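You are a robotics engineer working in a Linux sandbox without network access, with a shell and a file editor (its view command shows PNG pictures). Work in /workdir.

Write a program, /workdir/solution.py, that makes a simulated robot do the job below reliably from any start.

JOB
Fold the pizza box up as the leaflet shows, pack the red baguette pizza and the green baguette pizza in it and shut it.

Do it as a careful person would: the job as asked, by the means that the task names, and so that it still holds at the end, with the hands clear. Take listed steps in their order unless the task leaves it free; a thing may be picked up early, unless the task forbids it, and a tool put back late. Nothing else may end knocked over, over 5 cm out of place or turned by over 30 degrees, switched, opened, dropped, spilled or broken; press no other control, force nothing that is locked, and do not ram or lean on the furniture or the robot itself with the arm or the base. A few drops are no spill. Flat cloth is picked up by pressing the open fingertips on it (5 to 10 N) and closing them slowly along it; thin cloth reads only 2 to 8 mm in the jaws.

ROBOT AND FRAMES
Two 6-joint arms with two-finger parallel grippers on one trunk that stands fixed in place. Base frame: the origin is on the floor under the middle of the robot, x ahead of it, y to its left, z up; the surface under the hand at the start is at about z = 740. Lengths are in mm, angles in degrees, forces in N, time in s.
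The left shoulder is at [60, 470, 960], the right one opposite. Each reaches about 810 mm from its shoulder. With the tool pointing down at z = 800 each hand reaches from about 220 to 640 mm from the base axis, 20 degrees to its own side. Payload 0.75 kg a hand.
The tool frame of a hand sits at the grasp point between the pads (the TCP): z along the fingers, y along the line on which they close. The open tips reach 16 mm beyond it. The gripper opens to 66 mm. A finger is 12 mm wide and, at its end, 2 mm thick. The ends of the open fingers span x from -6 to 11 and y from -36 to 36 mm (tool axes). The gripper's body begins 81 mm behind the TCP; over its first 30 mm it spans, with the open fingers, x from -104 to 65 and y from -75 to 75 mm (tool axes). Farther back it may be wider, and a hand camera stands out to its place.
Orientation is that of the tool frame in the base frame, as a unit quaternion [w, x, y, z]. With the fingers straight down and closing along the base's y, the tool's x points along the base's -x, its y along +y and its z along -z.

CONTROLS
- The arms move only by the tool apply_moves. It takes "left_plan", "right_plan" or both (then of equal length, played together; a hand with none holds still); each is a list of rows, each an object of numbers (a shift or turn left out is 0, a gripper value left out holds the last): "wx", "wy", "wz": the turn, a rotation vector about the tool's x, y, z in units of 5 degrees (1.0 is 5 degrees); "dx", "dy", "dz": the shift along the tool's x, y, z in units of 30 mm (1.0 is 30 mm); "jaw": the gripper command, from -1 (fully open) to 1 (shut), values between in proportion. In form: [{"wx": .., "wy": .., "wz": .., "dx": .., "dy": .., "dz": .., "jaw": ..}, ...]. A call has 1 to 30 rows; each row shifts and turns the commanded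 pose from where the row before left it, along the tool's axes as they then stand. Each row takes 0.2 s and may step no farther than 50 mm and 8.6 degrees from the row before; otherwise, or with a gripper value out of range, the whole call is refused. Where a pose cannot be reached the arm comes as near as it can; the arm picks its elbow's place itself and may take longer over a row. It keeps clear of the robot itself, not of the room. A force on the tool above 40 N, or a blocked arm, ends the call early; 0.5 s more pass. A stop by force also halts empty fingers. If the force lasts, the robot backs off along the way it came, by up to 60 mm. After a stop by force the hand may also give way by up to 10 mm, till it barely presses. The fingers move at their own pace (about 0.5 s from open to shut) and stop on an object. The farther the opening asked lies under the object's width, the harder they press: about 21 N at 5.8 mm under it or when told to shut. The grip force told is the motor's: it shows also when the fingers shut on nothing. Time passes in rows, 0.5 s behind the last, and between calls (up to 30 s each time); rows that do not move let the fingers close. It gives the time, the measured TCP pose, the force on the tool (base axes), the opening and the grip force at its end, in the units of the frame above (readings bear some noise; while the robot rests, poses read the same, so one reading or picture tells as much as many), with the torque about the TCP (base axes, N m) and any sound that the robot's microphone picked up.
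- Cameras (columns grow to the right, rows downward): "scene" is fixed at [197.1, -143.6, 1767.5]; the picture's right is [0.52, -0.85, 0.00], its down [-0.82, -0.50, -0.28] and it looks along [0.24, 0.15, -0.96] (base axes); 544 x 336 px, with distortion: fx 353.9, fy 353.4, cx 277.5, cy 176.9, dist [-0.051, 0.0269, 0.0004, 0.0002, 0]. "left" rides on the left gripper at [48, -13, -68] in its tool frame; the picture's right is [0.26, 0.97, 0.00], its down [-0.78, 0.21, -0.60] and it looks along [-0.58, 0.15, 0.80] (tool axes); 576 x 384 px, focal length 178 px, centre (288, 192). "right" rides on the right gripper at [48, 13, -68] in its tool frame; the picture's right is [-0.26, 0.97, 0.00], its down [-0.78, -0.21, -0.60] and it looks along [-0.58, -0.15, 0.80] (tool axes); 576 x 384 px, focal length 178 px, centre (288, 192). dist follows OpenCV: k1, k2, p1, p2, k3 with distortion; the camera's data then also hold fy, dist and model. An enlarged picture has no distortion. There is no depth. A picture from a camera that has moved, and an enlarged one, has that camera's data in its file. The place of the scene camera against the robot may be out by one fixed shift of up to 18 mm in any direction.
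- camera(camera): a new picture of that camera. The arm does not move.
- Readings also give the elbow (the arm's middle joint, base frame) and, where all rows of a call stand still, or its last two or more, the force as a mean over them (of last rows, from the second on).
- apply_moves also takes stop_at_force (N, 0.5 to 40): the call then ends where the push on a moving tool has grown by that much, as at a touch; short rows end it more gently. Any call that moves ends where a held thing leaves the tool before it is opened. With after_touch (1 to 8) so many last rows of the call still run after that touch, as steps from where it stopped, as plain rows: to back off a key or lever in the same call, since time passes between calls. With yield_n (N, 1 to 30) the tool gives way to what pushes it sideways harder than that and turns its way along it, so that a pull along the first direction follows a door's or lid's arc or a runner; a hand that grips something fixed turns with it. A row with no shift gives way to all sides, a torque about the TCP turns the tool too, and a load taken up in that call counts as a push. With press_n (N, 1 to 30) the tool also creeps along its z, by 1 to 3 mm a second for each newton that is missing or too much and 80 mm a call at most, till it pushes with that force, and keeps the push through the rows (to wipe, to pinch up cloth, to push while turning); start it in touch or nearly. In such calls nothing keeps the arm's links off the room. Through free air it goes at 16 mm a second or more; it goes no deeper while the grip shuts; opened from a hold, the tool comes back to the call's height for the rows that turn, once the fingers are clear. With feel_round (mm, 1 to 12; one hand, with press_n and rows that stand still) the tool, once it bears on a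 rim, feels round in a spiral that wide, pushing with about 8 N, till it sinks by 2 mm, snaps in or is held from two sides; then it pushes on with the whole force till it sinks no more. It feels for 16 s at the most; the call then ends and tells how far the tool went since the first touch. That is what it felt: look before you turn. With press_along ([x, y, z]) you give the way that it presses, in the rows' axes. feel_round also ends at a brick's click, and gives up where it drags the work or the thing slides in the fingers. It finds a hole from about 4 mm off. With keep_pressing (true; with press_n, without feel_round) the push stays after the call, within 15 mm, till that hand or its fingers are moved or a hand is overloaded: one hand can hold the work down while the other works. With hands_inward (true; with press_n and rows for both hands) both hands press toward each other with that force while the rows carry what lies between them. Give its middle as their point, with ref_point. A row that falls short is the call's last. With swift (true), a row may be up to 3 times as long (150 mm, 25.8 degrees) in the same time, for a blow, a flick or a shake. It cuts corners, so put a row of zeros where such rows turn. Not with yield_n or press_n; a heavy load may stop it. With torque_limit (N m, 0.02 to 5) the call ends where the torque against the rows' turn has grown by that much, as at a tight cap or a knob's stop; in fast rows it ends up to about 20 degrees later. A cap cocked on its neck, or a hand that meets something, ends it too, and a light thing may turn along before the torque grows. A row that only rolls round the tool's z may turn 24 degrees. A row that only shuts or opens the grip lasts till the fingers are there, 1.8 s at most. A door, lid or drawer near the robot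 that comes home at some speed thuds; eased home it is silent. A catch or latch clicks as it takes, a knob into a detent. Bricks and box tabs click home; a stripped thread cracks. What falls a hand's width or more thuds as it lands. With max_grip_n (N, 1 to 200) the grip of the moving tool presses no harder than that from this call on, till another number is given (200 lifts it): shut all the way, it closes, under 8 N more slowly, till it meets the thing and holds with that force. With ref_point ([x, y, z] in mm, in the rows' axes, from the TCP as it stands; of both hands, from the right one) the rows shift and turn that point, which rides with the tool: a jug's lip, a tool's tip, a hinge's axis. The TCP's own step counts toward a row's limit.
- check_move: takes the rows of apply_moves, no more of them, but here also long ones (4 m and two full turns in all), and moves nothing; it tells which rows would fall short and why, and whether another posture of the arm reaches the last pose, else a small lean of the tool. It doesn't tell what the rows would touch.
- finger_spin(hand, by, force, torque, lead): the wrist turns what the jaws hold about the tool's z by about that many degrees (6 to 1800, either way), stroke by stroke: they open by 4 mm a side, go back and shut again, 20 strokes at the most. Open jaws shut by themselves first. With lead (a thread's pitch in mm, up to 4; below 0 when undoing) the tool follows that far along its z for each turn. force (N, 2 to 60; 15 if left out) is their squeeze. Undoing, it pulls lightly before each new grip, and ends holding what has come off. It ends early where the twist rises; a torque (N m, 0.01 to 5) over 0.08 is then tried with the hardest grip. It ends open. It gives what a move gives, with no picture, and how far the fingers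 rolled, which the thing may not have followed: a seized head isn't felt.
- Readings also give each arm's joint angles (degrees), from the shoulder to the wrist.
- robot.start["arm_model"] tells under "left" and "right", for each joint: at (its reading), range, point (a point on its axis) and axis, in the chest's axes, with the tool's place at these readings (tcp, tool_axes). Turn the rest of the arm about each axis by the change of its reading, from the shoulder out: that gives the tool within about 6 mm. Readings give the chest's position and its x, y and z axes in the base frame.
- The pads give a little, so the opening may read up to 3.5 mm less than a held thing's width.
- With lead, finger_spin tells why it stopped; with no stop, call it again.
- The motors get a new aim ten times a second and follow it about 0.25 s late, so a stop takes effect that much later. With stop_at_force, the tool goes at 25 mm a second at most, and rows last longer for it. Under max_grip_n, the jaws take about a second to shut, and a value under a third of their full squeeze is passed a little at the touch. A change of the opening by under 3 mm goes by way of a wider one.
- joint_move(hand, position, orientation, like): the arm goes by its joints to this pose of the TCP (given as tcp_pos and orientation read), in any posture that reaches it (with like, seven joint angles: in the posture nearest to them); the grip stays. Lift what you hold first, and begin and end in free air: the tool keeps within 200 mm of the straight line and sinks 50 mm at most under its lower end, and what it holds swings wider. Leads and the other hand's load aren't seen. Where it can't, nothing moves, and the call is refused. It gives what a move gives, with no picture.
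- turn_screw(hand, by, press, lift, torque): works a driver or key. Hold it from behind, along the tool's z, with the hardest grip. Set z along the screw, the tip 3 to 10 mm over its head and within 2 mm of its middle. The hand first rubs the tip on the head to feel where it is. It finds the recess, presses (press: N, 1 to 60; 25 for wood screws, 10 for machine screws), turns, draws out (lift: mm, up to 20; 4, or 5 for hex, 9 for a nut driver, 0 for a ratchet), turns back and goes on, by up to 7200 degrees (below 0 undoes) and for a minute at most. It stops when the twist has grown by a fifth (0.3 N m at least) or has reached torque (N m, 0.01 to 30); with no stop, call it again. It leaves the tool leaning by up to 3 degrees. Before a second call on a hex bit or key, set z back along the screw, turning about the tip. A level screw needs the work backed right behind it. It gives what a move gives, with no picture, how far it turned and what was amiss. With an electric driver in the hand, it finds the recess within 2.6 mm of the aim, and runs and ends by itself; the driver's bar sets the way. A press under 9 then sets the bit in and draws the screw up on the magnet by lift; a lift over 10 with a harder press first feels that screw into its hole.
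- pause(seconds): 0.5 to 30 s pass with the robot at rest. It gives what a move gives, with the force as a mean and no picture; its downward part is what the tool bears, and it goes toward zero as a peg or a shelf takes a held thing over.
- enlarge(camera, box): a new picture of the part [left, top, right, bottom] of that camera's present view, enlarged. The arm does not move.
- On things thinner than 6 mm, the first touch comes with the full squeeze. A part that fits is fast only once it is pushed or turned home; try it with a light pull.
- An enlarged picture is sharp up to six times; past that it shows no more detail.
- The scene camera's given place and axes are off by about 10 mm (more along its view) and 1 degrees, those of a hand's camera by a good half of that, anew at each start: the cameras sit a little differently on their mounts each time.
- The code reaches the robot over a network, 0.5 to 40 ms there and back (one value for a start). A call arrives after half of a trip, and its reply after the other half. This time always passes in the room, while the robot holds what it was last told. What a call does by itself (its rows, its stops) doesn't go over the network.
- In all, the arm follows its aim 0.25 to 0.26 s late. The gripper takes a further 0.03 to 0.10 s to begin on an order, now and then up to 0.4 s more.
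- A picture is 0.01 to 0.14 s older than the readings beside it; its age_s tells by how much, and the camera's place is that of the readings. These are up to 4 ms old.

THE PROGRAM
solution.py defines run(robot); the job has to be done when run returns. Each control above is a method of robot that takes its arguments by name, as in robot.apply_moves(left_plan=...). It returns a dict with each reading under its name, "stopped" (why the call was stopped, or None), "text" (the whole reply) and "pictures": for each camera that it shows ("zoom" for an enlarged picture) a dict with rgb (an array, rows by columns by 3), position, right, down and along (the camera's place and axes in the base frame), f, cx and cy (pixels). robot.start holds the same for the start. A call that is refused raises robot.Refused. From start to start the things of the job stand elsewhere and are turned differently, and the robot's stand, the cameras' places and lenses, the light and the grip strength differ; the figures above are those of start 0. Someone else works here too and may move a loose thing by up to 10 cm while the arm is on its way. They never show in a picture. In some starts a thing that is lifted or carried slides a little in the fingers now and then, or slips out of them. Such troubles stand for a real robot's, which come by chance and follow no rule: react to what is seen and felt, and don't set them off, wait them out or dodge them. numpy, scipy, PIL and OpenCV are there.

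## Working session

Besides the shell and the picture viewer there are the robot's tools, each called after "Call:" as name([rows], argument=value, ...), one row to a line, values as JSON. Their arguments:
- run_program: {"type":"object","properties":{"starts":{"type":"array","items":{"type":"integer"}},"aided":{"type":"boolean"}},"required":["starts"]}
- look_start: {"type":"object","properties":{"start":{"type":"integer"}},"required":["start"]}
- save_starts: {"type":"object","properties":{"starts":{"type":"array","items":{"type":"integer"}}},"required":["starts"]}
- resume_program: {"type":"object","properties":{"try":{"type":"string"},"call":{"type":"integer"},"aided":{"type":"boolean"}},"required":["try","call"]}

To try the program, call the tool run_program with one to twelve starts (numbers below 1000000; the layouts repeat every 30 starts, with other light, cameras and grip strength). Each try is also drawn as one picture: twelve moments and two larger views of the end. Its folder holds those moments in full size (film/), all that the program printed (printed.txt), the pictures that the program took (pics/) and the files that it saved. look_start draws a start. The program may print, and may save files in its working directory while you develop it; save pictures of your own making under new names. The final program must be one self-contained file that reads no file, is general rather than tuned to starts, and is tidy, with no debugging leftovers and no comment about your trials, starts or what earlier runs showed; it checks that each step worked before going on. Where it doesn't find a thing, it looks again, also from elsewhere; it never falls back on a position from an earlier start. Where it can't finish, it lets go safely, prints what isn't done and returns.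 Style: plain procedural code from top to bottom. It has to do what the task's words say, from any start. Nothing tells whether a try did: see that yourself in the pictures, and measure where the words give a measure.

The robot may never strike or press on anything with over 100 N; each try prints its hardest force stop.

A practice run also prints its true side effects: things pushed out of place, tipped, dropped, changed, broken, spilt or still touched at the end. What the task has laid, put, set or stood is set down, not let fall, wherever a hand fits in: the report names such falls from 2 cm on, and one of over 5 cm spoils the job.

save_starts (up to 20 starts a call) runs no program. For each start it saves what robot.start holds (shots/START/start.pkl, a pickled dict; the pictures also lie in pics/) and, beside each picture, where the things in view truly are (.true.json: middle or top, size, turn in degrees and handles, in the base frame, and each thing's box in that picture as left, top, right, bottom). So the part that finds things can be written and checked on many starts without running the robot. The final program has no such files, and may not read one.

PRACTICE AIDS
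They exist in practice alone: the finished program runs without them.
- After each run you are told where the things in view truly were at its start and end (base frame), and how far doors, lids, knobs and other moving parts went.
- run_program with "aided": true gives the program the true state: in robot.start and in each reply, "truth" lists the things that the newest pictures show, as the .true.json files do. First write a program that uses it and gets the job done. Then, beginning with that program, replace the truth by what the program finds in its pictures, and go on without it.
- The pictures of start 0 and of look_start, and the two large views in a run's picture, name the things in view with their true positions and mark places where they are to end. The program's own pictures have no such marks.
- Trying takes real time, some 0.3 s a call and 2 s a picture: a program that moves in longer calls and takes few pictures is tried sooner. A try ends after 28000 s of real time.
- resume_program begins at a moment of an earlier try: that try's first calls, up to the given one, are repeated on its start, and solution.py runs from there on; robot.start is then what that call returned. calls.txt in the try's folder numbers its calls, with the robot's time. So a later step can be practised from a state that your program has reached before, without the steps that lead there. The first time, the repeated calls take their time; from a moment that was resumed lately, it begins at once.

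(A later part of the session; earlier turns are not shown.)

```bash
cd /workdir; cat w/core.py
```

```text
import re
from itertools import product

import cv2
import numpy as np
from scipy.optimize import least_squares
from scipy.spatial.distance import cdist
from scipy.spatial.transform import Rotation

HANDS = ('left', 'right')
SIGN = {'left': -1.0, 'right': 1.0}
TABLE = 740.0
CARD = 2.8
S = {}      # the robot, its last reply and what is known of the things
ARM = {}    # for each hand: calibration, wanted joint angles, last command


class Trouble(Exception):
    """A step that cannot be finished."""


# ---------------------------------------------------------------- geometry

def vec(*x):
    return np.array(x, float)


UP = vec(0, 0, 1)


def unit(v):
    return np.asarray(v, float) / np.linalg.norm(v)


def sin(deg):
    return np.sin(np.radians(deg))


def cos(deg):
    return np.cos(np.radians(deg))


def rot_x(a):
    c, s = cos(a), sin(a)
    return np.array([[1, 0, 0], [0, c, -s], [0, s, c]])


def rot_y(a):
    c, s = cos(a), sin(a)
    return np.array([[c, 0, s], [0, 1, 0], [-s, 0, c]])


def rot_z(a):
    c, s = cos(a), sin(a)
    return np.array([[c, -s, 0], [s, c, 0], [0, 0, 1]])


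def turn(w):
    """The matrix of a rotation vector in degrees."""
    return cv2.Rodrigues(np.radians(np.asarray(w, float)))[0]


def turn_of(R):
    return np.degrees(Rotation.from_matrix(R).as_rotvec())


def axes(z, y):
    """Tool axes with the fingers along z, closing as nearly along y as they can."""
    z = unit(z)
    y = unit(y - z * np.dot(y, z))
    return np.c_[np.cross(y, z), y, z]


def between(a, b, t):
    return a[0] + (b[0] - a[0]) * t, a[1] @ turn(turn_of(a[1].T @ b[1]) * t)


# ---------------------------------------------------------------- arm model

LIMITS = np.array([[-175, 175], [-104, 70], [18, 178], [-175, 175], [-105, 126], [-175, 175]], float)
DEADBAND = vec(0.25, 0.56, 0.47, 0.15, 0.12, 0.38)     # degrees lost to friction
STIFFNESS = vec(79, 246, 240, 54, 86, 17)              # N m / rad
HAND_LENGTH = 199.7


def shoulder(h):
    return vec(60, -470 * SIGN[h], 960)


def chain(root, q):
    """TCP, tool axes, elbow and wrist for six joint angles."""
    upper = rot_z(q[0]) @ rot_y(q[1])
    elbow = root + upper @ vec(60, 0, 300)
    fore = upper @ rot_y(q[2])
    wrist = elbow + fore[:, 2] * 300
    R = fore @ rot_z(q[3]) @ rot_y(q[4]) @ rot_z(q[5])
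    return wrist + R[:, 2] * HAND_LENGTH, R, elbow, wrist


def solve_chain(root, pose, near):
    """Joint angles for a pose and the margin to the nearest limit (negative: out of reach)."""
    d = pose[0] - pose[1][:, 2] * HAND_LENGTH - root
    r, far, upper = np.hypot(d[0], d[1]), np.linalg.norm(d), np.hypot(60, 300)
    bend = np.arccos(np.clip((far ** 2 - upper ** 2 - 300 ** 2) / (600 * upper), -1, 1))
    crank = np.arctan2(60, 300)
    lift = np.arctan2(r, d[2]) - np.arctan2(300 * np.sin(bend), upper + 300 * np.cos(bend)) - crank
    arm = np.degrees([np.arctan2(d[1], d[0]), lift, bend + crank])
    M = (rot_z(arm[0]) @ rot_y(arm[1] + arm[2])).T @ pose[1]
    options = [np.r_[arm, np.degrees([np.arctan2(s * M[1, 2], s * M[0, 2]), s * np.arccos(np.clip(M[2, 2], -1, 1)),
                                      np.arctan2(s * M[2, 1], -s * M[2, 0])])] for s in (1, -1)]
    room = lambda q: np.minimum(q - LIMITS[:, 0], LIMITS[:, 1] - q)
    q = min(options, key=lambda q: np.abs(q - near).sum() + 20 * np.maximum(8 - room(q)[3:], 0).sum())
    return np.clip(q, *LIMITS.T), min(np.delete(room(q), 2).min(), (upper + 299 - far) / 2)


def pose_of(h, q):
    return chain(ARM[h]['root'], q)[:2]


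def joints_for(h, pose, near=None):
    return solve_chain(ARM[h]['root'], pose, ARM[h]['q'] if near is None else near)


def read_pose(h):
    w, x, y, z = S['reply'][h + '_orientation']
    return vec(*S['reply'][h + '_tcp_pos']), Rotation.from_quat([x, y, z, w]).as_matrix()


def read_joints(h):
    j, s = S['reply'][h + '_joint angles'], SIGN[h]
    return vec(s * j[0], j[1], j[3], s * j[4], j[5], s * j[6])


def motor_joints(h):
    """The motors' angles, refined by the pose reading where the wrist allows it."""
    coarse = read_joints(h)
    fine = solve_chain(shoulder(h), read_pose(h), coarse)[0]
    return fine if np.abs(fine - coarse).max() < 1 else coarse


def true_pose(h):
    return pose_of(h, motor_joints(h) + ARM[h]['offset'])


def tip_now(h):
    p, R = true_pose(h)
    return p + R @ ARM[h]['tip']


def force(h):
    return vec(*S['reply'][h + '_ft_force'])


def torque(h):
    return vec(*S['reply'][h + '_wrist_torque']) * 1000


def give(h, q, push):
    """How far the joints give way (degrees) to the arm's weight and to a push of the tip."""
    root = ARM[h]['root']
    p, R, elbow, wrist = chain(root, q)
    fore = rot_z(q[0]) @ rot_y(q[1] + q[2])
    across = rot_z(q[0])[:, 1]
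    spin = np.array([UP, across, across, fore[:, 2], fore @ rot_z(q[3])[:, 1], R[:, 2]])
    origin = np.array([root, root, elbow, wrist, wrist, wrist])
    moment = lambda point, f: (np.cross(point - origin, f) * spin).sum(1)
    sag = moment(wrist + R[:, 2] * 90, -UP) * vec(0, 0.95 / 400, 0.55 / 300, 0.65 / 90, 0.35 / 90, 0)
    return sag - np.degrees(moment(p + R @ ARM[h]['tip'], push) / 1000 / STIFFNESS)


# ---------------------------------------------------------------- motion
# A way is a list of (joint angles, opening in mm or None, push of the tip in N or None).

def command(h, q, push):
    """The pose to command so that the soft arm really gets to q and pushes as asked."""
    a = ARM[h]
    a['lead'] = np.clip(a['lead'] + 4 * (q - a['q']), -DEADBAND, DEADBAND)
    a['q'] = q
    if push is not None:
        a['push'] = np.asarray(push, float)
    return chain(shoulder(h), q - a['offset'] + a['lead'] + a['bias'] - give(h, q, a['push']))[:2]


def rows_for(h, way):
    """The rows that play a way, and the hand's state after each."""
    rows, states = [], []
    for q, opening, push in way:
        a, b = ARM[h]['sent'], command(h, q, push)
        size = max(np.linalg.norm(b[0] - a[0]) / 48, np.linalg.norm(turn_of(a[1].T @ b[1])) / 8.3)
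        b = ARM[h]['sent'] = between(a, b, 1 / size) if size > 1 else b
        shift, w = a[1].T @ (b[0] - a[0]) / 30, turn_of(a[1].T @ b[1]) / 5
        row = dict(zip(('dx', 'dy', 'dz', 'wx', 'wy', 'wz'), map(float, np.r_[shift, w])))
        if opening is not None:
            row['jaw'] = float(np.clip(1 - opening / 33, -1, 1))
        rows.append(row)
        states.append(dict(ARM[h]))
    return rows, states


def resend(h):
    """Makes the robot's commanded pose the one noted here, by a joint move."""
    pose, q, s = ARM[h]['sent'], motor_joints(h), SIGN[h]
    x, y, z, w = Rotation.from_matrix(pose[1]).as_quat()
    S['reply'] = S['robot'].joint_move(hand=h, position=pose[0].tolist(), orientation=[float(v) for v in (w, x, y, z)],
                                       like=[float(v) for v in (s * q[0], q[1], 0, q[2], s * q[3], q[4], s * q[5])])


def anchor(h):
    """Starts afresh from where the hand is."""
    ARM[h].update(q=motor_joints(h) + ARM[h]['offset'], lead=np.zeros(6), bias=np.zeros(6), extra=np.zeros(3))
    ARM[h]['sent'] = command(h, ARM[h]['q'], np.zeros(3))
    resend(h)


def go(left=None, right=None, carrying=False, **options):
    """Plays the ways together. Card that slides out from between the fingers is no reason to stop."""
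    ways = {h: list(w) for h, w in (('left', left), ('right', right)) if w}
    count, done = max(map(len, ways.values())), 0
    for way in ways.values():
        way += [(way[-1][0], None, None)] * (count - len(way))
    while done < count:
        plans = {h: rows_for(h, way[done:done + 30]) for h, way in ways.items()}
        S['reply'] = S['robot'].apply_moves(**{h + '_plan': plans[h][0] for h in ways}, **options)
        hear()
        stop = S['reply']['stopped'] or ''
        if 'left the tool' in stop and not carrying:
            row = min(int(re.search(r'\d+|$', stop).group() or 30), 30, count - done)
            for h in ways:
                ARM[h].update(plans[h][1][row - 1])
            for h in HANDS:
                resend(h)
            done += row
        elif stop or 'short by' in S['reply']['text']:
            for h in HANDS:
                anchor(h)
            raise Trouble(f"the arm stopped: {stop or 'it fell short'}")
        else:
            done += 30


def hear():
    pass


def swing(h, *stops, opening=None):
    """A way through the stops that is straight in joint space."""
    way = []
    for q0, q1 in zip((ARM[h]['q'],) + stops, stops):
        n = int(np.abs(q1 - q0).max() / 9) + 1
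        while True:
            qs = np.linspace(q0, q1, n + 1)
            poses = [pose_of(h, q) for q in qs]
            if all(np.linalg.norm(a[0] - b[0]) < 32 and np.linalg.norm(turn_of(a[1].T @ b[1])) < 6
                   for a, b in zip(poses, poses[1:])):
                break
            n += 1 + n // 8
        way += [(q, opening, None) for q in qs[1:]]
    return way


def line(h, pose, opening=None, push=None, rows=1, after=None):
    """A straight way to the pose, over which the push changes evenly. It may go on from the end of another way."""
    q, _, old = after[-1] if after else (ARM[h]['q'], None, ARM[h]['push'])
    new = old if push is None else np.asarray(push, float)
    start, way = pose_of(h, q), list(after or [])
    size = max(np.linalg.norm(pose[0] - start[0]) / 28, np.linalg.norm(turn_of(start[1].T @ pose[1])) / 5.5,
               np.linalg.norm(new - old) / 9)
    n = max(rows, int(np.ceil(size)))
    for k in range(1, n + 1):
        q, margin = joints_for(h, between(start, pose, k / n), q)
        if margin < -8:
            raise Trouble(f'the {h} hand cannot reach {np.round(pose[0])}')
        way.append((q, opening, old + (new - old) * k / n))
    return way


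def wanted(h):
    return pose_of(h, ARM[h]['q'])


def move(h, *poses, opening=None, push=None, rows=1, **options):
    way = None
    for pose in poses:
        way = line(h, pose, opening, push, rows, way)
    go(**{h: way}, **options)


def shift(h, by, **how):
    p, R = wanted(h)
    move(h, (p + by, R), **how)


def at_tip(h, point, R):
    return point - R @ ARM[h]['tip'], R


def trim(h):
    """Learns what is left of the tracking error, in free air."""
    a = ARM[h]
    a['bias'] = np.clip(a['bias'] + a['q'] - a['offset'] - motor_joints(h), -1.5, 1.5)


def begin(robot):
    S.update(robot=robot, reply=robot.start, fold=dict.fromkeys(PANELS, 0.0), things=np.zeros((0, 4)), pizzas={})
    for h in HANDS:
        ARM[h] = dict(root=shoulder(h), offset=np.zeros(6), tip=vec(1, 0, 16))
        anchor(h)


def park_joints(h):
    return joints_for(h, (vec(330, -430 * SIGN[h], 1000), axes(-UP, vec(0, 1, 0))), np.zeros(6))[0]


# ---------------------------------------------------------------- the blank
# Box frame: u across the blank, v along it toward the lid, z up from the table.

HALF_OUTLINE = [
    (0, -207), (34, -207), (34, -209.8), (68, -209.8), (68, -207), (86, -207), (89, -156.6), (89, -150),
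    (92.3, -150), (92.3, -96), (95.2, -96), (95.2, -153), (133, -153), (143, -133), (143, -93.3), (144.7, -93.3),
    (144.7, 93.3), (143, 93.3), (143, 133), (133, 153), (95.2, 153), (95.2, 96), (92, 96), (92, 149.7),
    (87.2, 149.7), (87.2, 156), (98, 159), (106, 165), (114, 174), (123, 188), (132.8, 206), (132.8, 309.5),
    (87.2, 327), (87.2, 333), (83, 333.5), (71, 378.5), (0, 378.5)]
SLOT = [(32, -92.3), (32, -87.5), (69, -87.5), (69, -92.3), (32, -92.3)]


def blank_edges():
    """Points on the flat blank's edges, their outward normals, and whether they border a narrow cut."""
    points, normals, narrow = [], [], []
    for polygon in (HALF_OUTLINE, SLOT):
        for a, b in zip(np.array(polygon, float), np.array(polygon[1:], float)):
            length = np.linalg.norm(b - a)
            t = (b - a) / length
            for s in np.arange(4, length - 3, 6):
                for side in (1, -1):
                    points.append((side * (a + t * s)[0], (a + t * s)[1], CARD))
                    normals.append((side * t[1], -t[0], 0))
                    narrow.append(polygon is SLOT or (a[0] == b[0] and 91 < a[0] < 96))
    return np.array(points), np.array(normals), np.array(narrow)


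def box_point(u, v, z):
    return S['box'][0] + S['box'][1] @ vec(u, v, z)


def box_dir(u, v, z):
    return S['box'][1] @ vec(u, v, z)


def in_box(point):
    return (point - S['box'][0]) @ S['box'][1]


def box_pose(x):
    return vec(x[0], x[1], TABLE), rot_z(x[2])


def box_numbers():
    return vec(*S['box'][0][:2], np.degrees(np.arctan2(S['box'][1][1, 0], S['box'][1][0, 0])))


# ---------------------------------------------------------------- pictures

def picture(camera):
    """A new picture, with the place of its camera as well as it is known."""
    reply = S['robot'].camera(camera=camera)
    seen(reply)
    pic = dict(reply['pictures'][camera])
    pic['smooth'] = cv2.GaussianBlur(pic['rgb'].astype(np.float32), (0, 0), 0.7)
    u, _, vt = np.linalg.svd(np.array([pic['right'], pic['down'], pic['along']], float).T)
    pic['eye'] = vec(*pic['position']), u @ vt
    if camera in HANDS:
        pic['hand'], pic['joints'] = camera, motor_joints(camera)
        p, R = read_pose(camera)
        mount = ARM[camera].setdefault('mount', (R.T @ (pic['eye'][0] - p), R.T @ pic['eye'][1]))
        pic['eye'] = ride(true_pose(camera), mount)
    return pic


def seen(reply):
    pass


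def ride(a, b):
    """The pose b, given in the frame a."""
    return a[0] + a[1] @ b[0], a[1] @ b[1]


def inverse(a):
    return -a[1].T @ a[0], a[1].T


def nudged(a, x):
    return a[0] + x[:3], turn(x[3:6]) @ a[1]


def project(pic, eye, points):
    """Pixels of the points and their depths."""
    q = (points - eye[0]) @ eye[1]
    depth = np.maximum(q[:, 2], 1e-3)
    x, y = q[:, 0] / depth, q[:, 1] / depth
    if pic.get('dist') is not None:
        k1, k2, p1, p2, k3 = pic['dist']
        r2 = np.minimum(x * x + y * y, 1.5)
        g = 1 + k1 * r2 + k2 * r2 ** 2 + k3 * r2 ** 3
        x, y = x * g + 2 * p1 * x * y + p2 * (r2 + 2 * x * x), y * g + p1 * (r2 + 2 * y * y) + 2 * p2 * x * y
    return np.c_[pic['f'] * x + pic['cx'] - 0.5, pic.get('fy', pic['f']) * y + pic['cy'] - 0.5], q[:, 2]


MAP_X, MAP_Y, MAP_STEP = 100.0, -700.0, 4.0


def from_above(pic, z=TABLE):
    """The picture laid out on a level plane: rows along x, columns along y. Black where nothing is seen."""
    x, y = np.meshgrid(np.arange(MAP_X, 860, MAP_STEP), np.arange(MAP_Y, 860, MAP_STEP), indexing='ij')
    uv, depth = project(pic, pic['eye'], np.c_[x.ravel(), y.ravel(), np.full(x.size, z)])
    uv[depth < 20] = -99
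    uv = np.clip(uv, -99, 9999).reshape(*x.shape, 2).astype(np.float32)
    return cv2.remap(pic['smooth'], uv[..., 0], uv[..., 1], cv2.INTER_LINEAR)


def spot_blank(pic):
    """Rough x, y and turn of the flat blank, and how well it matches (1 at best)."""
    top = from_above(pic)
    bright = top.max(2) > 70
    paleness = top[..., 2] / np.maximum(top[..., 0], 1)
    card = np.where(bright, np.clip((paleness - 0.83) / 0.08, -1, 1), 0).astype(np.float32)
    card = np.pad(card, 100)
    outline = np.array(HALF_OUTLINE + [(-u, v) for u, v in HALF_OUTLINE[::-1]])
    best = (-1, None)
    for yaw in range(-60, 61, 3):
        inside = np.zeros((221, 221), np.uint8)
        cv2.fillPoly(inside, [np.int32(np.round(outline @ rot_z(yaw)[:2, :2].T / MAP_STEP + 110))[:, ::-1]], 1)
        disc = cv2.getStructuringElement(cv2.MORPH_ELLIPSE, (13, 13))
        rim = inside - cv2.erode(inside, disc)
        template = (0.3 * inside + rim - (cv2.dilate(inside, disc) - inside)).astype(np.float32)
        match = cv2.matchTemplate(card, template, cv2.TM_CCORR) / np.abs(template).sum()
        i, j = np.unravel_index(match.argmax(), match.shape)
        if match[i, j] > best[0]:
            best = match[i, j], vec(MAP_X + (i + 10) * MAP_STEP, MAP_Y + (j + 10) * MAP_STEP, yaw)
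    return best[1], best[0]


def find_edges(pic, eye, points, normals, radius):
    """Looks across each model edge for the step from card to something darker."""
    uv, depth = project(pic, eye, points)
    along = project(pic, eye, points + np.cross(normals, UP))[0] - uv
    across = np.c_[along[:, 1], -along[:, 0]]
    across /= np.linalg.norm(across, axis=1)[:, None] + 1e-9
    scale = (across * (project(pic, eye, points + normals)[0] - uv)).sum(1)
    across *= np.sign(scale)[:, None]
    s = np.arange(-radius - 2, radius + 2.01, 0.5)
    grid = np.clip(uv[:, None] + s[None, :, None] * across[:, None], -99, 9999).astype(np.float32)
    colour = cv2.remap(pic['smooth'], grid[..., 0], grid[..., 1], cv2.INTER_LINEAR, borderMode=cv2.BORDER_REPLICATE)
    fall, inner, s = colour[:, 3:-5, 2] - colour[:, 5:-3, 2], colour[:, :-8], s[4:-4]
    score = fall * (inner[..., 2] > 80) * (inner[..., 2] > 0.85 * inner[..., 0]) * (1 - 0.4 * np.abs(s) / radius)
    k, i = np.arange(len(uv)), score.argmax(1).clip(1, len(s) - 2)
    a, b, c = fall[k, i - 1], fall[k, i], fall[k, i + 1]
    off = s[i] + np.clip(0.25 * (a - c) / np.minimum(a - 2 * b + c, -1e-6), -0.5, 0.5)
    height, width = pic['smooth'].shape[:2]
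    found = (depth > 25) & (uv > 3).all(1) & (uv < (width - 4, height - 4)).all(1)
    found &= (score[k, i] > 7) & (np.abs(off) < radius - 0.6)
    return found, uv + across * off[:, None], across, np.abs(scale)


def misfit(pic, eye, match):
    points, pixels, across = match
    return ((project(pic, eye, points)[0] - pixels) * across).sum(1)


def match_blank(pic, box):
    """Fits the camera's pose to the flat blank. Gives that pose in the box frame and the edges that agree."""
    points, normals, narrow = blank_edges()
    start, x = ride(inverse(box), pic['eye']), np.zeros(6)
    for radius in (24, 16, 10, 6, 4, 2.5, 2.5):
        found, pixels, across, scale = find_edges(pic, nudged(start, x), points, normals, radius)
        found &= ~narrow | ((radius < 5) & (scale > 1))
        match = points[found], pixels[found], across[found]
        x = least_squares(lambda x: np.r_[misfit(pic, nudged(start, x), match) * 8 / radius, x[:3] / 20, x[3:] / 5],
                          x, loss='cauchy').x
    good = np.abs(misfit(pic, nudged(start, x), match)) < 1
    return nudged(start, x), tuple(m[good] for m in match)


# ---------------------------------------------------------------- calibration

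def body_corners(pose):
    return np.array([(x, y, -81) for x in (-104, 65) for y in (-75, 75)]) @ pose[1].T + pose[0]


def viewpoints(h, pic, count):
    """Postures, as unlike each other as can be, from which the hand's camera sees much of the blank's edge."""
    rng = np.random.default_rng(0)
    edge = blank_edges()[0][::4] @ S['box'][1].T + S['box'][0]
    options = []
    for _ in range(6000):
        z = rot_z(rng.uniform(0, 360)) @ rot_y(rng.uniform(0, 50)) @ -UP
        pose = (vec(rng.uniform(260, 500), S['box'][0][1] + rng.uniform(-220, 220), rng.uniform(830, 950)),
                axes(z, rot_z(rng.uniform(0, 360))[:, 0]))
        corners, eye = body_corners(pose), ride(pose, ARM[h]['mount'])
        if corners[:, 2].min() < 850 or corners[:, 0].max() > 570 or corners[:, 0].min() < 200 or eye[1][2, 2] > -0.65:
            continue
        q, margin = joints_for(h, pose, np.zeros(6))
        uv, depth = project(pic, eye, edge)
        free = (depth > 50) & (np.abs(uv[:, 0] - 288) < 280) & (uv[:, 1] > 5)
        free &= (uv[:, 1] < 130) | ((np.abs(uv[:, 0] - 288) < 60) & (uv[:, 1] < 380))
        if margin > 10 and abs(q[3]) < 80 and q[4] > 20 and abs(q[5]) < 150 and free.mean() > 0.3:
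            options.append(q)
    weight = vec(2, 1, 1, 1.5, 1.5, 0.6)
    chosen = options[:1]
    while len(chosen) < min(count, len(options)):
        chosen.append(max(options, key=lambda q: min(np.linalg.norm((q - c) * weight) for c in chosen)))
    return sorted(chosen, key=lambda q: q[5] * SIGN[h])


def adjust(pictures):
    """Joint offsets, shoulder places, camera mounts and the blank's pose that explain all the pictures."""
    first = box_numbers()
    spread = np.r_[30, 30, 10, np.tile([1.5] * 3 + [2.5] * 3 + [3] * 3 + [6] * 3 + [0.6] * 3, 2)]

    def parts(x, h):
        y = x[3 + 15 * HANDS.index(h):][:15]
        return y[:6], shoulder(h) + y[6:9], nudged(ARM[h]['mount'], y[9:])

    def errors(x, pic):
        offset, root, mount = parts(x, pic['hand'])
        eye = ride(chain(root, pic['joints'] + offset), mount)
        return misfit(pic, ride(inverse(box_pose(first + x[:3])), eye), pic['match'])

    x = np.zeros(len(spread))
    for softness in (4, 0.7):
        x = least_squares(lambda x: np.concatenate([errors(x, p) / softness for p in pictures] + [3 * x / spread]),
                          x, loss='soft_l1', x_scale=spread, max_nfev=15).x
    return {h: parts(x, h) for h in HANDS}, first + x[:3], [np.median(np.abs(errors(x, p))) for p in pictures]


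def calibrate():
    go(left=swing('left', park_joints('left'), opening=66), right=swing('right', park_joints('right'), opening=66))
    rough, _ = spot_blank(picture('scene'))
    S['box'] = box_pose(rough)
    pictures = []
    for h in HANDS:
        for q in viewpoints(h, picture(h), 9):
            go(**{h: swing(h, q) + [(q, None, None)]})
            pic = picture(h)
            guesses = [box_numbers() + (dx, dy, 0) for dx, dy in ((0, 0), (30, 0), (-30, 0), (0, 30), (0, -30))]
            eye, pic['match'] = max((match_blank(pic, box_pose(g)) for g in guesses), key=lambda t: len(t[1][0]))
            if len(pic['match'][0]) > 70:
                pictures.append(pic)
        go(**{h: swing(h, park_joints(h))})
    arms, box, errors = adjust(pictures)
    print('calibration', [len(p['match'][0]) for p in pictures], np.round(errors, 2), rough, box)
    S['box'] = box_pose(box)
    for h in HANDS:
        ARM[h]['offset'], ARM[h]['root'], ARM[h]['mount'] = arms[h]
        ARM[h]['q'] = ARM[h]['q'] + ARM[h]['offset']
```

```bash
cd /workdir; cat w/model.py; cat w/dev.py; cat w/mk2.sh
```

```text
# ---------------------------------------------------------------- the box's panels

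def mirrored(half):
    return half + [(-u, v) for u, v in half[::-1]]


def make_panels():
    """For each panel: its parent, the middle of its crease, the way it lies from there, and its flat outline."""
    panels = {
        'base': (None, None, None, mirrored([(91.5, -96.5), (91.5, 96.5)])),
        'front wall': ('base', (0, -96.5), (0, -1), mirrored([(92.3, -150), (92.3, -96.5)])),
        'wall top': ('front wall', (0, -150), (0, -1), mirrored([(89, -156.6), (89, -150)])),
        'inner wall': ('wall top', (0, -156.6), (0, -1), mirrored(HALF_OUTLINE[1:7])),
        'back wall': ('base', (0, 96.5), (0, 1), mirrored([(92, 96.5), (92, 149.7)])),
        'lid': ('back wall', (0, 149.7), (0, 1), mirrored([(87.2, 149.7), (87.2, 333)])),
        'flap': ('lid', (0, 333), (0, 1), mirrored([(83, 333), (71, 378.5)]))}
    side = [(91.5, -93.3), (144.7, -93.3), (144.7, 93.3), (91.5, 93.3)]
    ear = [(143, 93.3), (143, 133), (133, 153), (95.2, 153), (95.2, 93.3)]
    for s, where in ((-1, 'near'), (1, 'far')):
        panels[where + ' side'] = 'base', (s * 91.5, 0), (s, 0), [(s * u, v) for u, v in side[::s]]
        panels[where + ' wing'] = 'lid', (s * 87.2, 250), (s, 0), [(s * u, v) for u, v in HALF_OUTLINE[25:33][::s]]
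        for f, end in ((-1, ' front ear'), (1, ' back ear')):
            panels[where + end] = where + ' side', (s * 119, f * 93.3), (0, f), [(s * u, f * v) for u, v in ear[::s * f]]
    return panels


PANELS = make_panels()


def family(name):
    """A panel and those that hang on it."""
    return [name] + [n for child in PANELS if PANELS[child][0] == name for n in family(child)]


def crease_frame(name, fold=None):
    """At the middle of a crease: x the way the panel would lie unfolded, z out of the parent's inner face."""
    parent, point, out, _ = PANELS[name]
    return ride(panel_pose(parent, fold), (vec(*point, CARD / 2), np.c_[vec(*out, 0), vec(-out[1], out[0], 0), UP]))


def panel_pose(name, fold=None):
    """Where a panel's flat coordinates lie now, or would lie with some folds changed."""
    parent, point, out, _ = PANELS[name]
    if parent is None:
        return S['box']
    R = turn(vec(out[1], -out[0], 0) * {**S['fold'], **(fold or {})}[name])
    point = vec(*point, CARD / 2)
    return ride(panel_pose(parent, fold), (point - R @ point, R))


def carried(pose, points):
    return np.asarray(points, float) @ pose[1].T + pose[0]


def panel_dots(name, step=10):
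    """Points all over a flat panel."""
    outline = np.float32(PANELS[name][3])
    low, high = outline.min(0), outline.max(0)
    us, vs = (np.linspace(a, b, int((b - a) / step) + 2) for a, b in zip(low, high))
    return np.array([(u, v, CARD / 2) for u in us for v in vs if cv2.pointPolygonTest(outline, (u, v), True) > -1])


DOTS = {name: panel_dots(name) for name in PANELS}


# ---------------------------------------------------------------- room to move in
# Hands, arms and obstacles are sets of balls: rows of x, y, z and radius.

FINGER = [(1.5, 1, 11, 5), (1, 5, -4, 10), (-7, 10, -22, 11), (9, 10, -22, 11), (-14, 16, -50, 15), (14, 16, -50, 15)]
PALM = ([(x, y, -86, 14) for x in (-6, 6) for y in (-62, -40, -20, 0, 20, 40, 62)]
        + [(x, y, z, 2) for x in (-17, 17) for y in (-74, 74) for z in (-74, -98)]
        + [(-5, 0, -118, 36), (-80, 0, -120, 26), (-100, 0, -122, 26), (0, 0, -165, 36)])
FINGERS = 2 * len(FINGER)


def balls(h, q, opening):
    p, R, elbow, wrist = chain(ARM[h]['root'], q)
    hand = np.array([(x, s * (opening / 2 + y), z, r) for s in (1, -1) for x, y, z, r in FINGER]
                    + PALM + [(52, 13 * SIGN[h], -86, 15)])
    hand[:, :3] = carried((p, R), hand[:, :3])
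    return np.r_[hand, np.c_[np.linspace(wrist, elbow, 6), np.full(6, 42)]]


def balls_now(h):
    return balls(h, ARM[h]['q'], S['reply'][h + '_opening'])


def other(h):
    return HANDS[1 - HANDS.index(h)]


def gap(a, b):
    return (cdist(a[:, :3], b[:, :3]) - a[:, 3:] - b[:, 3]).min()


def panel_balls(names, fold=None):
    dots = np.concatenate([carried(panel_pose(n, fold), DOTS[n]) for n in names])
    dots = dots[dots[:, 2] > TABLE + 4]
    return np.c_[dots, np.full(len(dots), 2)]


def obstacles(without=()):
    """The box, less some panels, and the other things on the table."""
    pizzas = [(*carried(pizza, (x, y, 8)), 11) for pizza in S['pizzas'].values() for x in (-11, 11) for y in range(-60, 61, 15)]
    return np.r_[panel_balls([n for n in PANELS if n == 'base' or n not in without]), S['things'],
                 np.reshape([] if 'pizzas' in without else pizzas, (-1, 4))]


def room(body, things):
    """How far balls are from the table, the robot's own plinth and the things."""
    x, _, z, r = body.T
    plinth = np.hypot(np.maximum(x - 178, 0), np.maximum(z - 840, 0)) - r
    return min((z - r - TABLE).min(), plinth.min(), gap(body, things))


def rate(h, plan, things, spared):
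    """Ease (about 12 at best, under 0 if impossible), swept balls and first joint angles of a plan.

    A plan is a list of (pose, opening). The arm must stay clear of the things, the fingers only of the spared ones."""
    steps = plan[:1]
    for (a, _), (b, opening) in zip(plan, plan[1:]):
        n = int(max(np.linalg.norm(b[0] - a[0]) / 70, np.linalg.norm(turn_of(a[1].T @ b[1])) / 20)) + 1
        steps += [(between(a, b, k / n), opening) for k in range(1, n + 1)]
    q, ease, swept, qs = vec(0, 0, 90, 0, 60, 0), 12, [], []
    for pose, opening in steps:
        q, margin = joints_for(h, pose, q)
        ease = min(ease, margin, abs(q[4]) - 8, 60 - np.abs(q - qs[-1]).max() if qs else 12)
        if ease < 0:
            return ease - 100, None, None
        qs.append(q)
        swept.append(balls(h, q, opening))
    ease = min(ease, room(np.concatenate([body[FINGERS:] for body in swept]), things) + 2,
               gap(np.concatenate([body[:FINGERS] for body in swept]), spared) + 4)
    return ease, np.concatenate(swept), qs[0]


def ranked(options, moving=(), touched=()):
    """Options are (hand, cost, plan, anything). Gives (merit, option, balls, joint angles), the best first."""
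    found, things, spared = [], obstacles(moving), obstacles((*moving, *touched))
    for option in options:
        ease, swept, q = rate(option[0], option[2], things, spared)
        if ease > 0:
            found.append((ease - option[1], option, swept, q))
    return sorted(found, key=lambda entry: -entry[0])


def choose(options, moving, touched=()):
    found = ranked(options, moving, touched)
    if not found:
        raise Trouble(f'no hand can get at the {moving[0]}')
    return found[0]


def travel(h, goal, opening):
    """Brings the hand to the goal's joint angles, round the box, the things and the other arm."""
    things, start = np.r_[obstacles(), balls_now(other(h))], ARM[h]['q']
    free = lambda q: min(room(balls(h, q, o), things) for o in (opening, S['reply'][h + '_opening']))

    def raised(q, rise):
        p, R = pose_of(h, q)
        higher, margin = joints_for(h, (p + UP * rise, R), q)
        return [higher] if rise and margin > 2 and np.abs(higher - q).max() < 60 else []

    enough, best = min(25, free(start) - 1, free(goal) - 1), None
    for middle in ([], [park_joints(h)]):
        for rise in (0, 60, 130, 220):
            way = swing(h, *raised(start, rise), *middle, *raised(goal, rise), goal, opening=opening)
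            least = min(free(q) for q, _, _ in way)
            if best is None or (best[0] < enough and least > best[0]):
                best = least, way
            if best[0] >= enough:
                break
        if best[0] >= enough:
            break
    if best[0] < min(enough, 5):
        raise Trouble(f'the {h} hand finds no free way')
    go(**{h: best[1] + [(goal, None, None)]})


def park(*hands):
    for h in hands or sorted(HANDS, key=lambda h: -wanted(h)[0][2]):
        if np.abs(ARM[h]['q'] - park_joints(h)).max() > 1:
            ARM[h]['bias'] = np.zeros(6)
            travel(h, park_joints(h), 66)


def placed(frame, point, R, y=0):
    """The pose with axes R that has the lowest end of the fingers, y from their middle, at a point. All in a frame."""
    R = frame[1] @ R
    tip = vec(1.5 - 5.5 * np.clip(6 * R[2, 0], -1, 1), y, 16)
    return carried(frame, point) - R @ tip, R


def moved(pose, by):
    return pose[0] + by, pose[1]


def jaws_along_x(roll, lean, flip):
    """Fingers down and closing along x (the tool's y is flip * x), leaning about x, then rolled toward -x."""
    return rot_y(-roll) @ rot_x(lean) @ axes(-UP, vec(flip, 0, 0))


# ================================================================ DEV ONLY
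import pickle, os, base64, zlib, traceback
np.set_printoptions(precision=1,suppress=True,linewidth=200)
TRUE={'near side':'left side','far side':'right side','near front ear':'left front ear','far front ear':'right front ear','near back ear':'left back ear','far back ear':'right back ear','front wall':'front wall','wall top':'wall top','inner wall':'inner wall','back wall':'back wall','lid':'lid','near wing':'left lid wing','far wing':'right lid wing','flap':'lid flap'}
SHORT=dict(zip(TRUE,'ns fs nfe ffe nbe fbe F T I B lid nw fw flap'.split()))
D={'calls':0,'watch':0}
class Counted:
    def __init__(s,r): s.r=r; s.start=r.start; s.Refused=r.Refused
    def __getattr__(s,n):
        f=getattr(s.r,n)
        def g(**k):
            r=f(**k); D['calls']+=1; D['time']=r.get('time_s',D.get('time')); return r
        return g
def seen(reply):
    if 'truth' in reply:
        t=reply['truth']; t=t['things'] if isinstance(t,dict) else t
        D.setdefault('T',{}).update({x['name']:x for x in t}); D['fresh']={x['name'] for x in t}
_hear=hear
def hear():
    _hear(); r=S['reply']; seen(r)
    D.setdefault('log',[]).append(({h:(ARM[h]['q'],ARM[h]['push'],ARM[h]['tip'],ARM[h]['sent']) for h in HANDS},{k:v for k,v in r.items() if k not in ('pictures','truth')},S.get('box')))
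    for l in r['text'].split('\n'):
        if not l.startswith(('left_','right_','time_s','chest')) and l.strip() and any(w in l for w in ('short','sound','click','hear','thud')): print('   TEXT',r['time_s'],l[:160])
    if r['stopped']: print('   STOP',r['time_s'],r['stopped'][:90])
def fb(h): return (force(h)@S['box'][1]).round(0).astype(int).tolist()
def tb(h): return in_box(tip_now(h))
def zoom(at=None,size=240):
    sc=D.get('sc') or S['robot'].camera(camera='scene')['pictures']['scene']; D['sc']={k:v for k,v in sc.items() if k!='rgb'}
    eye=(vec(*sc['position']),np.array([sc['right'],sc['down'],sc['along']]).T); at=box_point(0,60,20) if at is None else at
    c,d=project(sc,eye,at[None]); c=c[0]; w=size*sc['f']/d[0]*1.6
    r=S['robot'].enlarge(camera='scene',box=[int(x) for x in (max(0,c[0]-w),max(0,c[1]-w*.62),min(544,c[0]+w),min(336,c[1]+w*.62))]); seen(r); return r
def truth_text(changed=False):
    if 'T' not in D: return ''
    T=D['T']; b=T.get('pizza box',{}); o=[]; last=D.setdefault('shown',{})
    for n,t in TRUE.items():
        k='pizza box '+t
        if k in T and (abs(T[k]['now']-last.get(n,0))>1.5 if changed else abs(T[k]['now'])>1.5): o.append(f"{SHORT[n]}={T[k]['now']:.0f}{'' if k in D['fresh'] else '?'}"); last[n]=T[k]['now']
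    return ('' if changed else f"{[int(x) for x in b.get('centre',[])]} {b.get('yaw')} ")+(f"t{b.get('tilt')} " if b.get('tilt') else '')+' '.join(o)
def ints(x): return ','.join(str(int(round(v))) for v in x)
def watch(h,tag=''):
    if not D['watch']: return
    if D['watch']>1: zoom(tip_now(h),170)
    seen(S['reply'])
    e=in_box(wanted(h)[0])-in_box(true_pose(h)[0])
    print(' ',h[0],tag if isinstance(tag,str) else round(tag),ints(tb(h)),'e',ints(e),'f',ints(fb(h)),'o',ints((S['reply'][h+'_opening'],S['reply'][h+'_finger_force'])),truth_text(True))
def true_box():
    T=D['T']; b=T['pizza box']; a=[];w=[]
    for n in ('front wall','back wall','near side','far side'):
        k='pizza box '+TRUE[n]
        if k in D['fresh'] and k in T:
            x=T[k]['axis']; d=PANELS[n][2]; a.append(np.degrees(np.arctan2(x[1],x[0])-np.arctan2(-d[0],d[1])))
            p=np.array(T[k]['pivot'][:2])-b['centre'][:2]; a.append(np.degrees(np.arctan2(p[1],p[0])-np.arctan2(d[1],d[0])))
    y=b['yaw']+np.mean([0]+[(x-b['yaw']+180)%360-180 for x in a])
    return vec(b['centre'][0],b['centre'][1],y)
def truth_look(tag=''):
    fresh=set()
    if tag!='start': seen(S['reply']); fresh=set(D['fresh'])
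    park(); r=zoom(); D['fresh']|=fresh
    if 'delta' not in D: D['delta']=box_numbers()-true_box(); D['delta'][2]=0; print('delta',D['delta'])
    S['box']=box_pose(true_box()+D['delta'])
    for n,t in TRUE.items():
        if 'pizza box '+t in D['fresh']: S['fold'][n]=D['T']['pizza box '+t]['now']
    things=[]
    for n in ('red baguette pizza','green baguette pizza'):
        t=D['T'].get(n)
        if t: S.setdefault('pizzas',{})[n.split()[0]]=(vec(*t['centre'])+np.r_[D['delta'][:2],-9],rot_z(t['yaw'])); print(n,in_box(S['pizzas'][n.split()[0]][0]),t['yaw'],t['tilt']) if D['watch'] else 0
    S['things']=np.array(things+[(625+.58*z,y,740+z,30) for y in range(-30,420,40) for z in range(0,270,35)])
    D['looks']=D.get('looks',0)+1
    print('LOOK',tag,D['calls'],truth_text())
def look(): truth_look()
def checkpoint(i):
    S['reply']=S['robot'].pause(seconds=0.5)
    st=({k:v for k,v in S.items() if k not in ('robot','reply')},ARM,{k:v for k,v in D.items() if k!='log'},i)
    open(f"ck_{D['calls']}.txt",'w').write(base64.b64encode(zlib.compress(pickle.dumps(st))).decode()); print(f"[ck {i} call {D['calls']}]",end=' ')
def setup(robot):
    """calibrate, or take the cached calibration of this start"""
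    begin(robot); seen(robot.start); key=tuple(robot.start['left_tcp_pos'])
    if key in CACHE:
        x=np.array(CACHE[key]); S['box']=box_pose(x[:3])
        for i,h in enumerate(HANDS):
            y=x[3+15*i:][:15]; ARM[h].update(offset=y[:6],root=y[6:9],mount=(y[9:12],turn(y[12:15])),q=ARM[h]['q']+y[:6])
        go(left=swing('left',park_joints('left'),opening=66),right=swing('right',park_joints('right'),opening=66))
    else:
        calibrate()
        x=np.concatenate([box_numbers()]+[np.r_[ARM[h]['offset'],ARM[h]['root'],ARM[h]['mount'][0],turn_of(ARM[h]['mount'][1])] for h in HANDS])
        open('cache.txt','w').write(f'{key}:{np.round(x,3).tolist()},\n')
def run(robot):
    robot=Counted(robot); i=0
    try:
        if robot.start['time_s']>0:
            s,a,d,i=pickle.loads(zlib.decompress(base64.b64decode(CK))); S.update(s,robot=robot,reply=robot.start); ARM.update(a); D.update(d); S.setdefault('pizzas',{})
        else: setup(robot); truth_look('start')
        for k,(name,step,w) in list(enumerate(STEPS))[i:]:
            if k>i or i==0: checkpoint(k)
            D['watch']=w; print('STEP',name); n=D.get('looks',0); step()
            if D.get('looks',0)==n: look()
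        checkpoint(len(STEPS))
    except Exception as e:
        print('EXC',repr(e),[(f.name,f.lineno) for f in traceback.extract_tb(e.__traceback__)][1:])
        try: zoom(); print(truth_text())
        except Exception: pass
    finally: pickle.dump(D.get('log'),open('log.pkl','wb'))
#!/bin/bash
# mk2.sh [runs/X/ck_N.txt] files...
cd /workdir; cat runs/*/cache.txt w/cache.txt 2>/dev/null | sort -u > /tmp/c.txt; cp /tmp/c.txt w/cache.txt
CK=""; if [[ $1 == *ck_* ]]; then CK=$(cat $1); shift; fi
(cat w/core.py w/model.py; cat w/sight.py 2>/dev/null; cat w/steps.py w/dev.py; echo "CACHE={"; cat w/cache.txt; echo "}"; echo "CK='$CK'"; cat "$@") > solution.py; python3 -m py_compile solution.py
```

```bash
cd /workdir; sed -n 1,330p w/steps.py
```

```text
# ---------------------------------------------------------------- working with force

def settle_on(h, pose, way_in):
    """Comes to a pose in free air from a short way off, and corrects what the soft arm lacks."""
    move(h, moved(pose, way_in))
    trim(h)
    move(h, pose, rows=2)
    trim(h)


def bear(h, *steps, **options):
    """Goes through steps of (pose, opening, push, rows), then learns how far the push was out."""
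    a, way = ARM[h], None
    for pose, opening, push, rows in steps:
        way = line(h, pose, opening, push + a['extra'], rows, way)
    go(**{h: way}, **options)
    a['extra'] = np.clip(a['extra'] + 0.7 * (push + force(h)), -12, 12)


def follow(each=1, most=22, **steps):
    """Takes hands through steps of (pose, opening, push), making up for the arms' lag after every few."""
    for i in range(0, max(map(len, steps.values())), each):
        ways = dict.fromkeys(steps)
        for h in steps:
            for pose, opening, push in steps[h][i:i + each]:
                ways[h] = line(h, pose, opening, push, 2, ways[h])
        go(**ways)
        for h in steps:
            a = ARM[h]
            a['bias'] = np.clip(a['bias'] + 0.6 * (a['q'] - a['offset'] - motor_joints(h)), -3, 3)
            watch(h)
            if np.linalg.norm(force(h) + a['push']) > most:
                raise Trouble(f'the {h} hand is caught')


def watch(h, tag=''):
    pass


def dwell(seconds):
    S['reply'] = S['robot'].pause(seconds=seconds)
    hear()


def relax(h):
    """Takes all push off the hand."""
    ARM[h]['extra'] = np.zeros(3)
    shift(h, UP * 2, push=np.zeros(3), rows=2)


def withdraw():
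    """Lets go, and draws the hands that are low down back along their fingers."""
    for h in HANDS:
        if wanted(h)[0][2] < TABLE + 260 and np.abs(ARM[h]['q'] - park_joints(h)).max() > 1:
            try:
                relax(h)
                move(h, wanted(h), opening=min(66, S['reply'][h + '_opening'] + 16), rows=2, max_grip_n=200)
                shift(h, UP * 10 - wanted(h)[1][:, 2] * 45)
                shift(h, UP * 30)
            except Trouble as trouble:
                print(trouble)


def attempt(step, *details):
    """Does a step, gets clear if it fails, and looks at what came of it."""
    try:
        step(*details)
    except Trouble as trouble:
        print(trouble)
        withdraw()
    look()


def holding_options(h):
    for u, v in product((-50, 0, 50), (-60, -20, 20, 60)):
        for lean, heading in [(0, 0)] + list(product((20, 35, 48), range(30, 181, 30))):
            for roll in (0, 90, 180, 270):
                R = rot_z(-SIGN[h] * heading) @ rot_y(lean) @ axes(-UP, rot_z(roll)[:, 1])
                pose = placed((box_point(u, v, CARD), np.eye(3)), np.zeros(3), R)
                yield h, lean / 25 + np.hypot(u, v) / 100, [(moved(pose, -R[:, 2] * 45), 0), (pose, 0)], None


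def hold_for(options, moving, touched=(), also=np.zeros((0, 4))):
    """Picks one of a hand's options and pins the box's base to the table with the other hand, out of its way."""
    holders, best = {}, None
    for merit, option, swept, q in ranked(options, moving, touched)[:24]:
        if best and best[0] >= merit:
            break
        h = other(option[0])
        if h not in holders:
            holders[h] = ranked(holding_options(h))
        for entry in holders[h]:
            if best and best[0] >= min(merit, entry[0]):
                break
            apart = gap(entry[2][-len(balls_now(h)):], np.r_[swept, also])
            total = min(merit, entry[0], apart / 3)
            if apart > 8 and (best is None or total > best[0]):
                best = total, option, q, entry
    if best is None:
        raise Trouble(f'the hands cannot both get at the {moving[0]}')
    _, option, q, (_, (h, _, plan, _), _, hover) = best
    S['chosen'] = best[0]
    pose = plan[1][0]
    ARM[h]['tip'] = vec(1.5, 0, 16)
    travel(h, hover, 0)
    settle_on(h, moved(pose, UP * 4), -pose[1][:, 2] * 8)
    bear(h, (pose, None, -UP * 2, 2), (pose, None, -UP * 12, 2))
    bear(h, (pose, None, -UP * 22, 2))
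    bear(h, (pose, None, -UP * 22, 1))
    watch(h, 'holds')
    return option, q


def stop_holding(h):
    relax(h)
    shift(h, UP * 6 - wanted(h)[1][:, 2] * 45)


# ---------------------------------------------------------------- creasing with one hand
# One finger pins the card behind the crease. The other grips the panel's cut edge, and the hand rolls back.

LENGTH = {'side': 53.2, 'wing': 45.6, 'flap': 45.5, 'wall': 51.5}
BEHIND = 6          # how far behind the crease the card is pinned
LEVEL = -2.4        # the roll at which one fingertip is on the card and the other on the table


def straddle(frame, lean, flip, roll, opening, up=0):
    return placed(frame, vec(-BEHIND - 2.2, 0, CARD / 2 + up), jaws_along_x(roll, lean, flip), -flip * (opening / 2 + 2.2))


def pinch(frame, lean, flip, roll, out):
    return placed(frame, rot_y(-roll) @ vec(0, 0, out), jaws_along_x(roll, lean, flip))


def spring_back(angle):
    """Where a crease comes to rest after being held at an angle for some seconds."""
    return max(0.0, 0.6 * (angle - 6))


def length_of(name):
    return LENGTH[name.split()[-1]]


def spots_on(name, spots, leans=(0, -15, 15, -28, 28)):
    """Both hands, and frames along a crease, each with the leans and flips that a hand may take there."""
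    for h, along, lean, flip in product(HANDS, spots, leans, (1, -1)):
        yield h, abs(lean) / 6 + abs(along) / 40, (ride(crease_frame(name), (vec(0, along, 0), np.eye(3))), lean, flip)


def lifting_options(name):
    for (h, cost, spot), roll in product(spots_on(name, (0, -20, 20, -40, 40)), (48, 41, 34) if S['fold'][name] >= 4 else (21,)):
        last = straddle(*spot, roll, length_of(name) + 2)
        plan = [(straddle(*spot, LEVEL, 64, 60), 64), (straddle(*spot, LEVEL, 64), 64), (last, length_of(name)),
                (moved(last, UP * 40), 64)]
        yield h, cost - roll / 4, plan, (spot, roll)


def level_out(h, spot, push):
    """Rolls the hand till the outer fingertip bears on the table too. Gives that roll."""
    out = spot[0][1][:, 0]
    for roll in LEVEL + 0.3 - 0.55 * np.arange(5):
        bear(h, (straddle(*spot, roll, S['reply'][h + '_opening']), None, push, 2))
        lever = (torque(h) @ np.cross(out, UP) - 16 * force(h) @ out) / max(force(h)[2], 5)
        watch(h, f'level {roll:.1f} {lever:.0f}')
        if lever > -15:
            break
    return roll


def lift(name):
    """Grips a panel's edge, rolls it up and holds it there, so that it springs back only part of the way."""
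    _, (h, _, _, (spot, roll)), _, hover = choose(lifting_options(name), family(name))
    rest = S['fold'][name]
    width = length_of(name) * cos(rest) + BEHIND
    pose = lambda roll, opening=None: straddle(*spot, roll, opening or S['reply'][h + '_opening'])
    squeeze, start = 19 if rest < 15 else 13, LEVEL + (0.3 if rest < 4 else 1.2)
    inward = -spot[0][1][:, 0]
    push = -UP * (0.6 * squeeze + 11 - 4 * inward @ unit(spot[0][0] - shoulder(h))) + inward * 0.3 * squeeze
    ARM[h]['tip'] = vec(1.5, -spot[2] * 27, 16)
    travel(h, hover, min(65.5, width + 6))
    settle_on(h, moved(pose(start), UP * 3), UP * 5)
    bear(h, (pose(start), None, -UP * 2, 2), (pose(start), None, -UP * 13, 2))
    watch(h, f'landed {spot[1:]} {roll}')
    if rest < 4:
        start = level_out(h, spot, push) - 0.3
    bear(h, (pose(start), None, push, 1), (pose(start, width - 2), 0, push, 8), max_grip_n=squeeze)
    watch(h, 'grip')
    for angle in np.linspace(0, roll, int(roll / 13) + 2)[1:]:
        bear(h, (pose(angle), None, push, 4))
        watch(h, angle)
        if S['reply'][h + '_opening'] < width - 20:
            break
    else:
        dwell(5)
        S['fold'][name] = spring_back(rest + roll + 3)
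    relax(h)
    shift(h, UP * 14, opening=65.5, rows=2, max_grip_n=200)
    shift(h, UP * 40)


# ---------------------------------------------------------------- holding a standing panel

def fork(spot, name, angle, depth):
    """The pose and the opening that have one finger at a leaning panel's edge and the other on its inner face."""
    opening = depth * abs(cos(angle)) / sin(angle) + 3
    point = vec(length_of(name) * cos(angle) - depth * cos(angle) / sin(angle) / 2, 0, length_of(name) * sin(angle) - depth)
    return placed(spot[0], point, jaws_along_x(0, *spot[1:])), opening


def depth_of(name):
    return min(25, length_of(name) * sin(S['fold'][name]) - 3)


def grab_plan(spot, name):
    pose = fork(spot, name, S['fold'][name], depth_of(name))[0]
    return [(moved(pose, UP * 50), 66), (pose, 66), (pinch(*spot, 0, length_of(name) - 25), 0)]


def grab(h, spot, name, hover):
    """Closes the fingers on a panel, which stands it upright. Gives the fingertips' height on it."""
    rest, depth = S['fold'][name], depth_of(name)
    pose, opening = fork(spot, name, rest, depth)
    ARM[h]['tip'] = vec(1.5, 0, 16)
    travel(h, hover, min(66, opening + 28))
    settle_on(h, pose, UP * (depth + 8))
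    way = None
    for opening in np.arange(opening - 4, 4, -6):
        angle = np.degrees(np.arctan2(depth, opening - 3))
        way = line(h, fork(spot, name, angle, depth + (angle - rest) / 25)[0], opening, None, 2, way)
    out = length_of(name) - depth - 2
    go(**{h: line(h, pinch(*spot, 0, out), 0, -UP * 3, 4, way)})
    watch(h, 'shut')
    for _ in range(2):
        if S['reply'][h + '_opening'] > 3.6:    # a grip that has stalled only goes on after it has been eased
            move(h, wanted(h), opening=S['reply'][h + '_opening'] + 1)
            move(h, wanted(h), opening=0, rows=4)
            watch(h, 'shut')
    if not 1 < S['reply'][h + '_opening'] < 7:
        raise Trouble(f'the fingers did not shut on the {name}')
    return out


def let_go(h, name, outward):
    aside = outward * max(0, length_of(name) * cos(S['fold'][name]) - 26)
    shift(h, aside, opening=66, push=np.zeros(3), rows=4)
    shift(h, UP * 55)


def bending_options(name, angle):
    for h, cost, spot in spots_on(name, (0, -20, 20, -40, 40)):
        yield h, cost, grab_plan(spot, name) + [(pinch(*spot, min(angle - 90, 48), 25), 0)], spot


def bend(name, angle):
    """Holds a panel folded over to the angle, so that it springs back only part of the way."""
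    _, (h, _, _, spot), _, hover = choose(bending_options(name, angle), family(name))
    out = grab(h, spot, name, hover)
    top = min(angle - 90, np.degrees(np.arctan2(out + 85, 76)))
    for part in (0.5, 0.9, 1):
        move(h, pinch(*spot, top * (part - 0.2), out), pinch(*spot, top * part, out), push=-UP * 5)
        trim(h) if part < 1 else dwell(9)
        watch(h, f'roll {top * part:.0f}')
    move(h, pinch(*spot, top / 2, out), pinch(*spot, 0, out))
    S['fold'][name] = max(S['fold'][name], spring_back(90 + top))
    let_go(h, name, spot[0][1][:, 0])


def drag_options(goal):
    for name in ('near side', 'far side'):
        for h, cost, spot in spots_on(name, (0, -40, 40)) if S['fold'][name] > 50 else ():
            plan = grab_plan(spot, name)
            there = ride(goal, ride(inverse(S['box']), plan[-1][0]))
            yield h, cost, plan + [(there, 0), (moved(there, UP * 55), 66)], (spot, name)


def drag(goal):
    """Takes the box by a standing side and slides it to a new place."""
    _, (h, _, _, (spot, name)), _, hover = choose(drag_options(goal), list(PANELS))
    there = ride(goal, ride(inverse(S['box']), pinch(*spot, 0, grab(h, spot, name, hover))))
    size = max(np.linalg.norm(there[0] - wanted(h)[0]) / 10, np.linalg.norm(turn_of(wanted(h)[1].T @ there[1])) / 2)
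    move(h, moved(wanted(h), UP * 3), moved(there, UP * 3), rows=2 + int(size / 2))
    trim(h)
    move(h, there, rows=2)
    S['box'] = goal
    let_go(h, name, np.zeros(3))


# ---------------------------------------------------------------- ears

EAR_PATH = [(42, -26), (42, -14), (42, -2), (40, 13), (32, 28), (18, 40), (1, 44), (-15, 42), (-26, 36), (-34, 28), (-38, 22)]


def ear_steps(name, lean, slant, flip):
    """The outer fingertip sweeps the ear round, low down, so that the side hardly gives way."""
    side = PANELS[name][0]
    out, inward = box_dir(*PANELS[name][2], 0), -box_dir(*PANELS[side][2], 0)
    tool = axes(-(UP * cos(slant) + inward * sin(slant)) * cos(lean) - out * sin(lean),
                (inward * cos(slant) - UP * sin(slant)) * flip)
    corner = box_point(PANELS[side][1][0], PANELS[name][1][1], 17), np.eye(3)
    steps = []
    for (x, n), (x0, n0) in zip(EAR_PATH, EAR_PATH[:1] + EAR_PATH):
        push = 3 * unit(out * (x - x0) + inward * (n - n0)) if n > -10 else np.zeros(3)
        steps.append((placed(corner, out * x + inward * n, tool, -flip * 31), 62, push))
    return steps


def ear_options(name):
    for h, lean, slant, flip in product(HANDS, (10, 22, 32, 42), (-14, -7, 0, 7), (1, -1)):
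        steps = ear_steps(name, lean, slant, flip)
        plan = [(moved(steps[0][0], UP * 55), 62)] + [step[:2] for step in steps[::2]]
        yield h, abs(lean - 25) / 10 + abs(slant + 11) / 4, plan + [(moved(steps[-1][0], UP * 65), 62)], steps


def fold_ear(name):
    (h, _, plan, steps), hover = hold_for(ear_options(name), [name], [PANELS[name][0]])
    ARM[h]['tip'] = vec(1.5, 0, 16)
    travel(h, hover, 62)
    settle_on(h, steps[0][0], UP * 45)
    follow(2, **{h: steps[1:]})
    dwell(6)
    watch(h, 'held')
    move(h, steps[-4][0], moved(steps[-5][0], UP * 65), push=np.zeros(3), rows=3)
    S['fold'][name] = 85
    stop_holding(other(h))


# ---------------------------------------------------------------- the front wall
```

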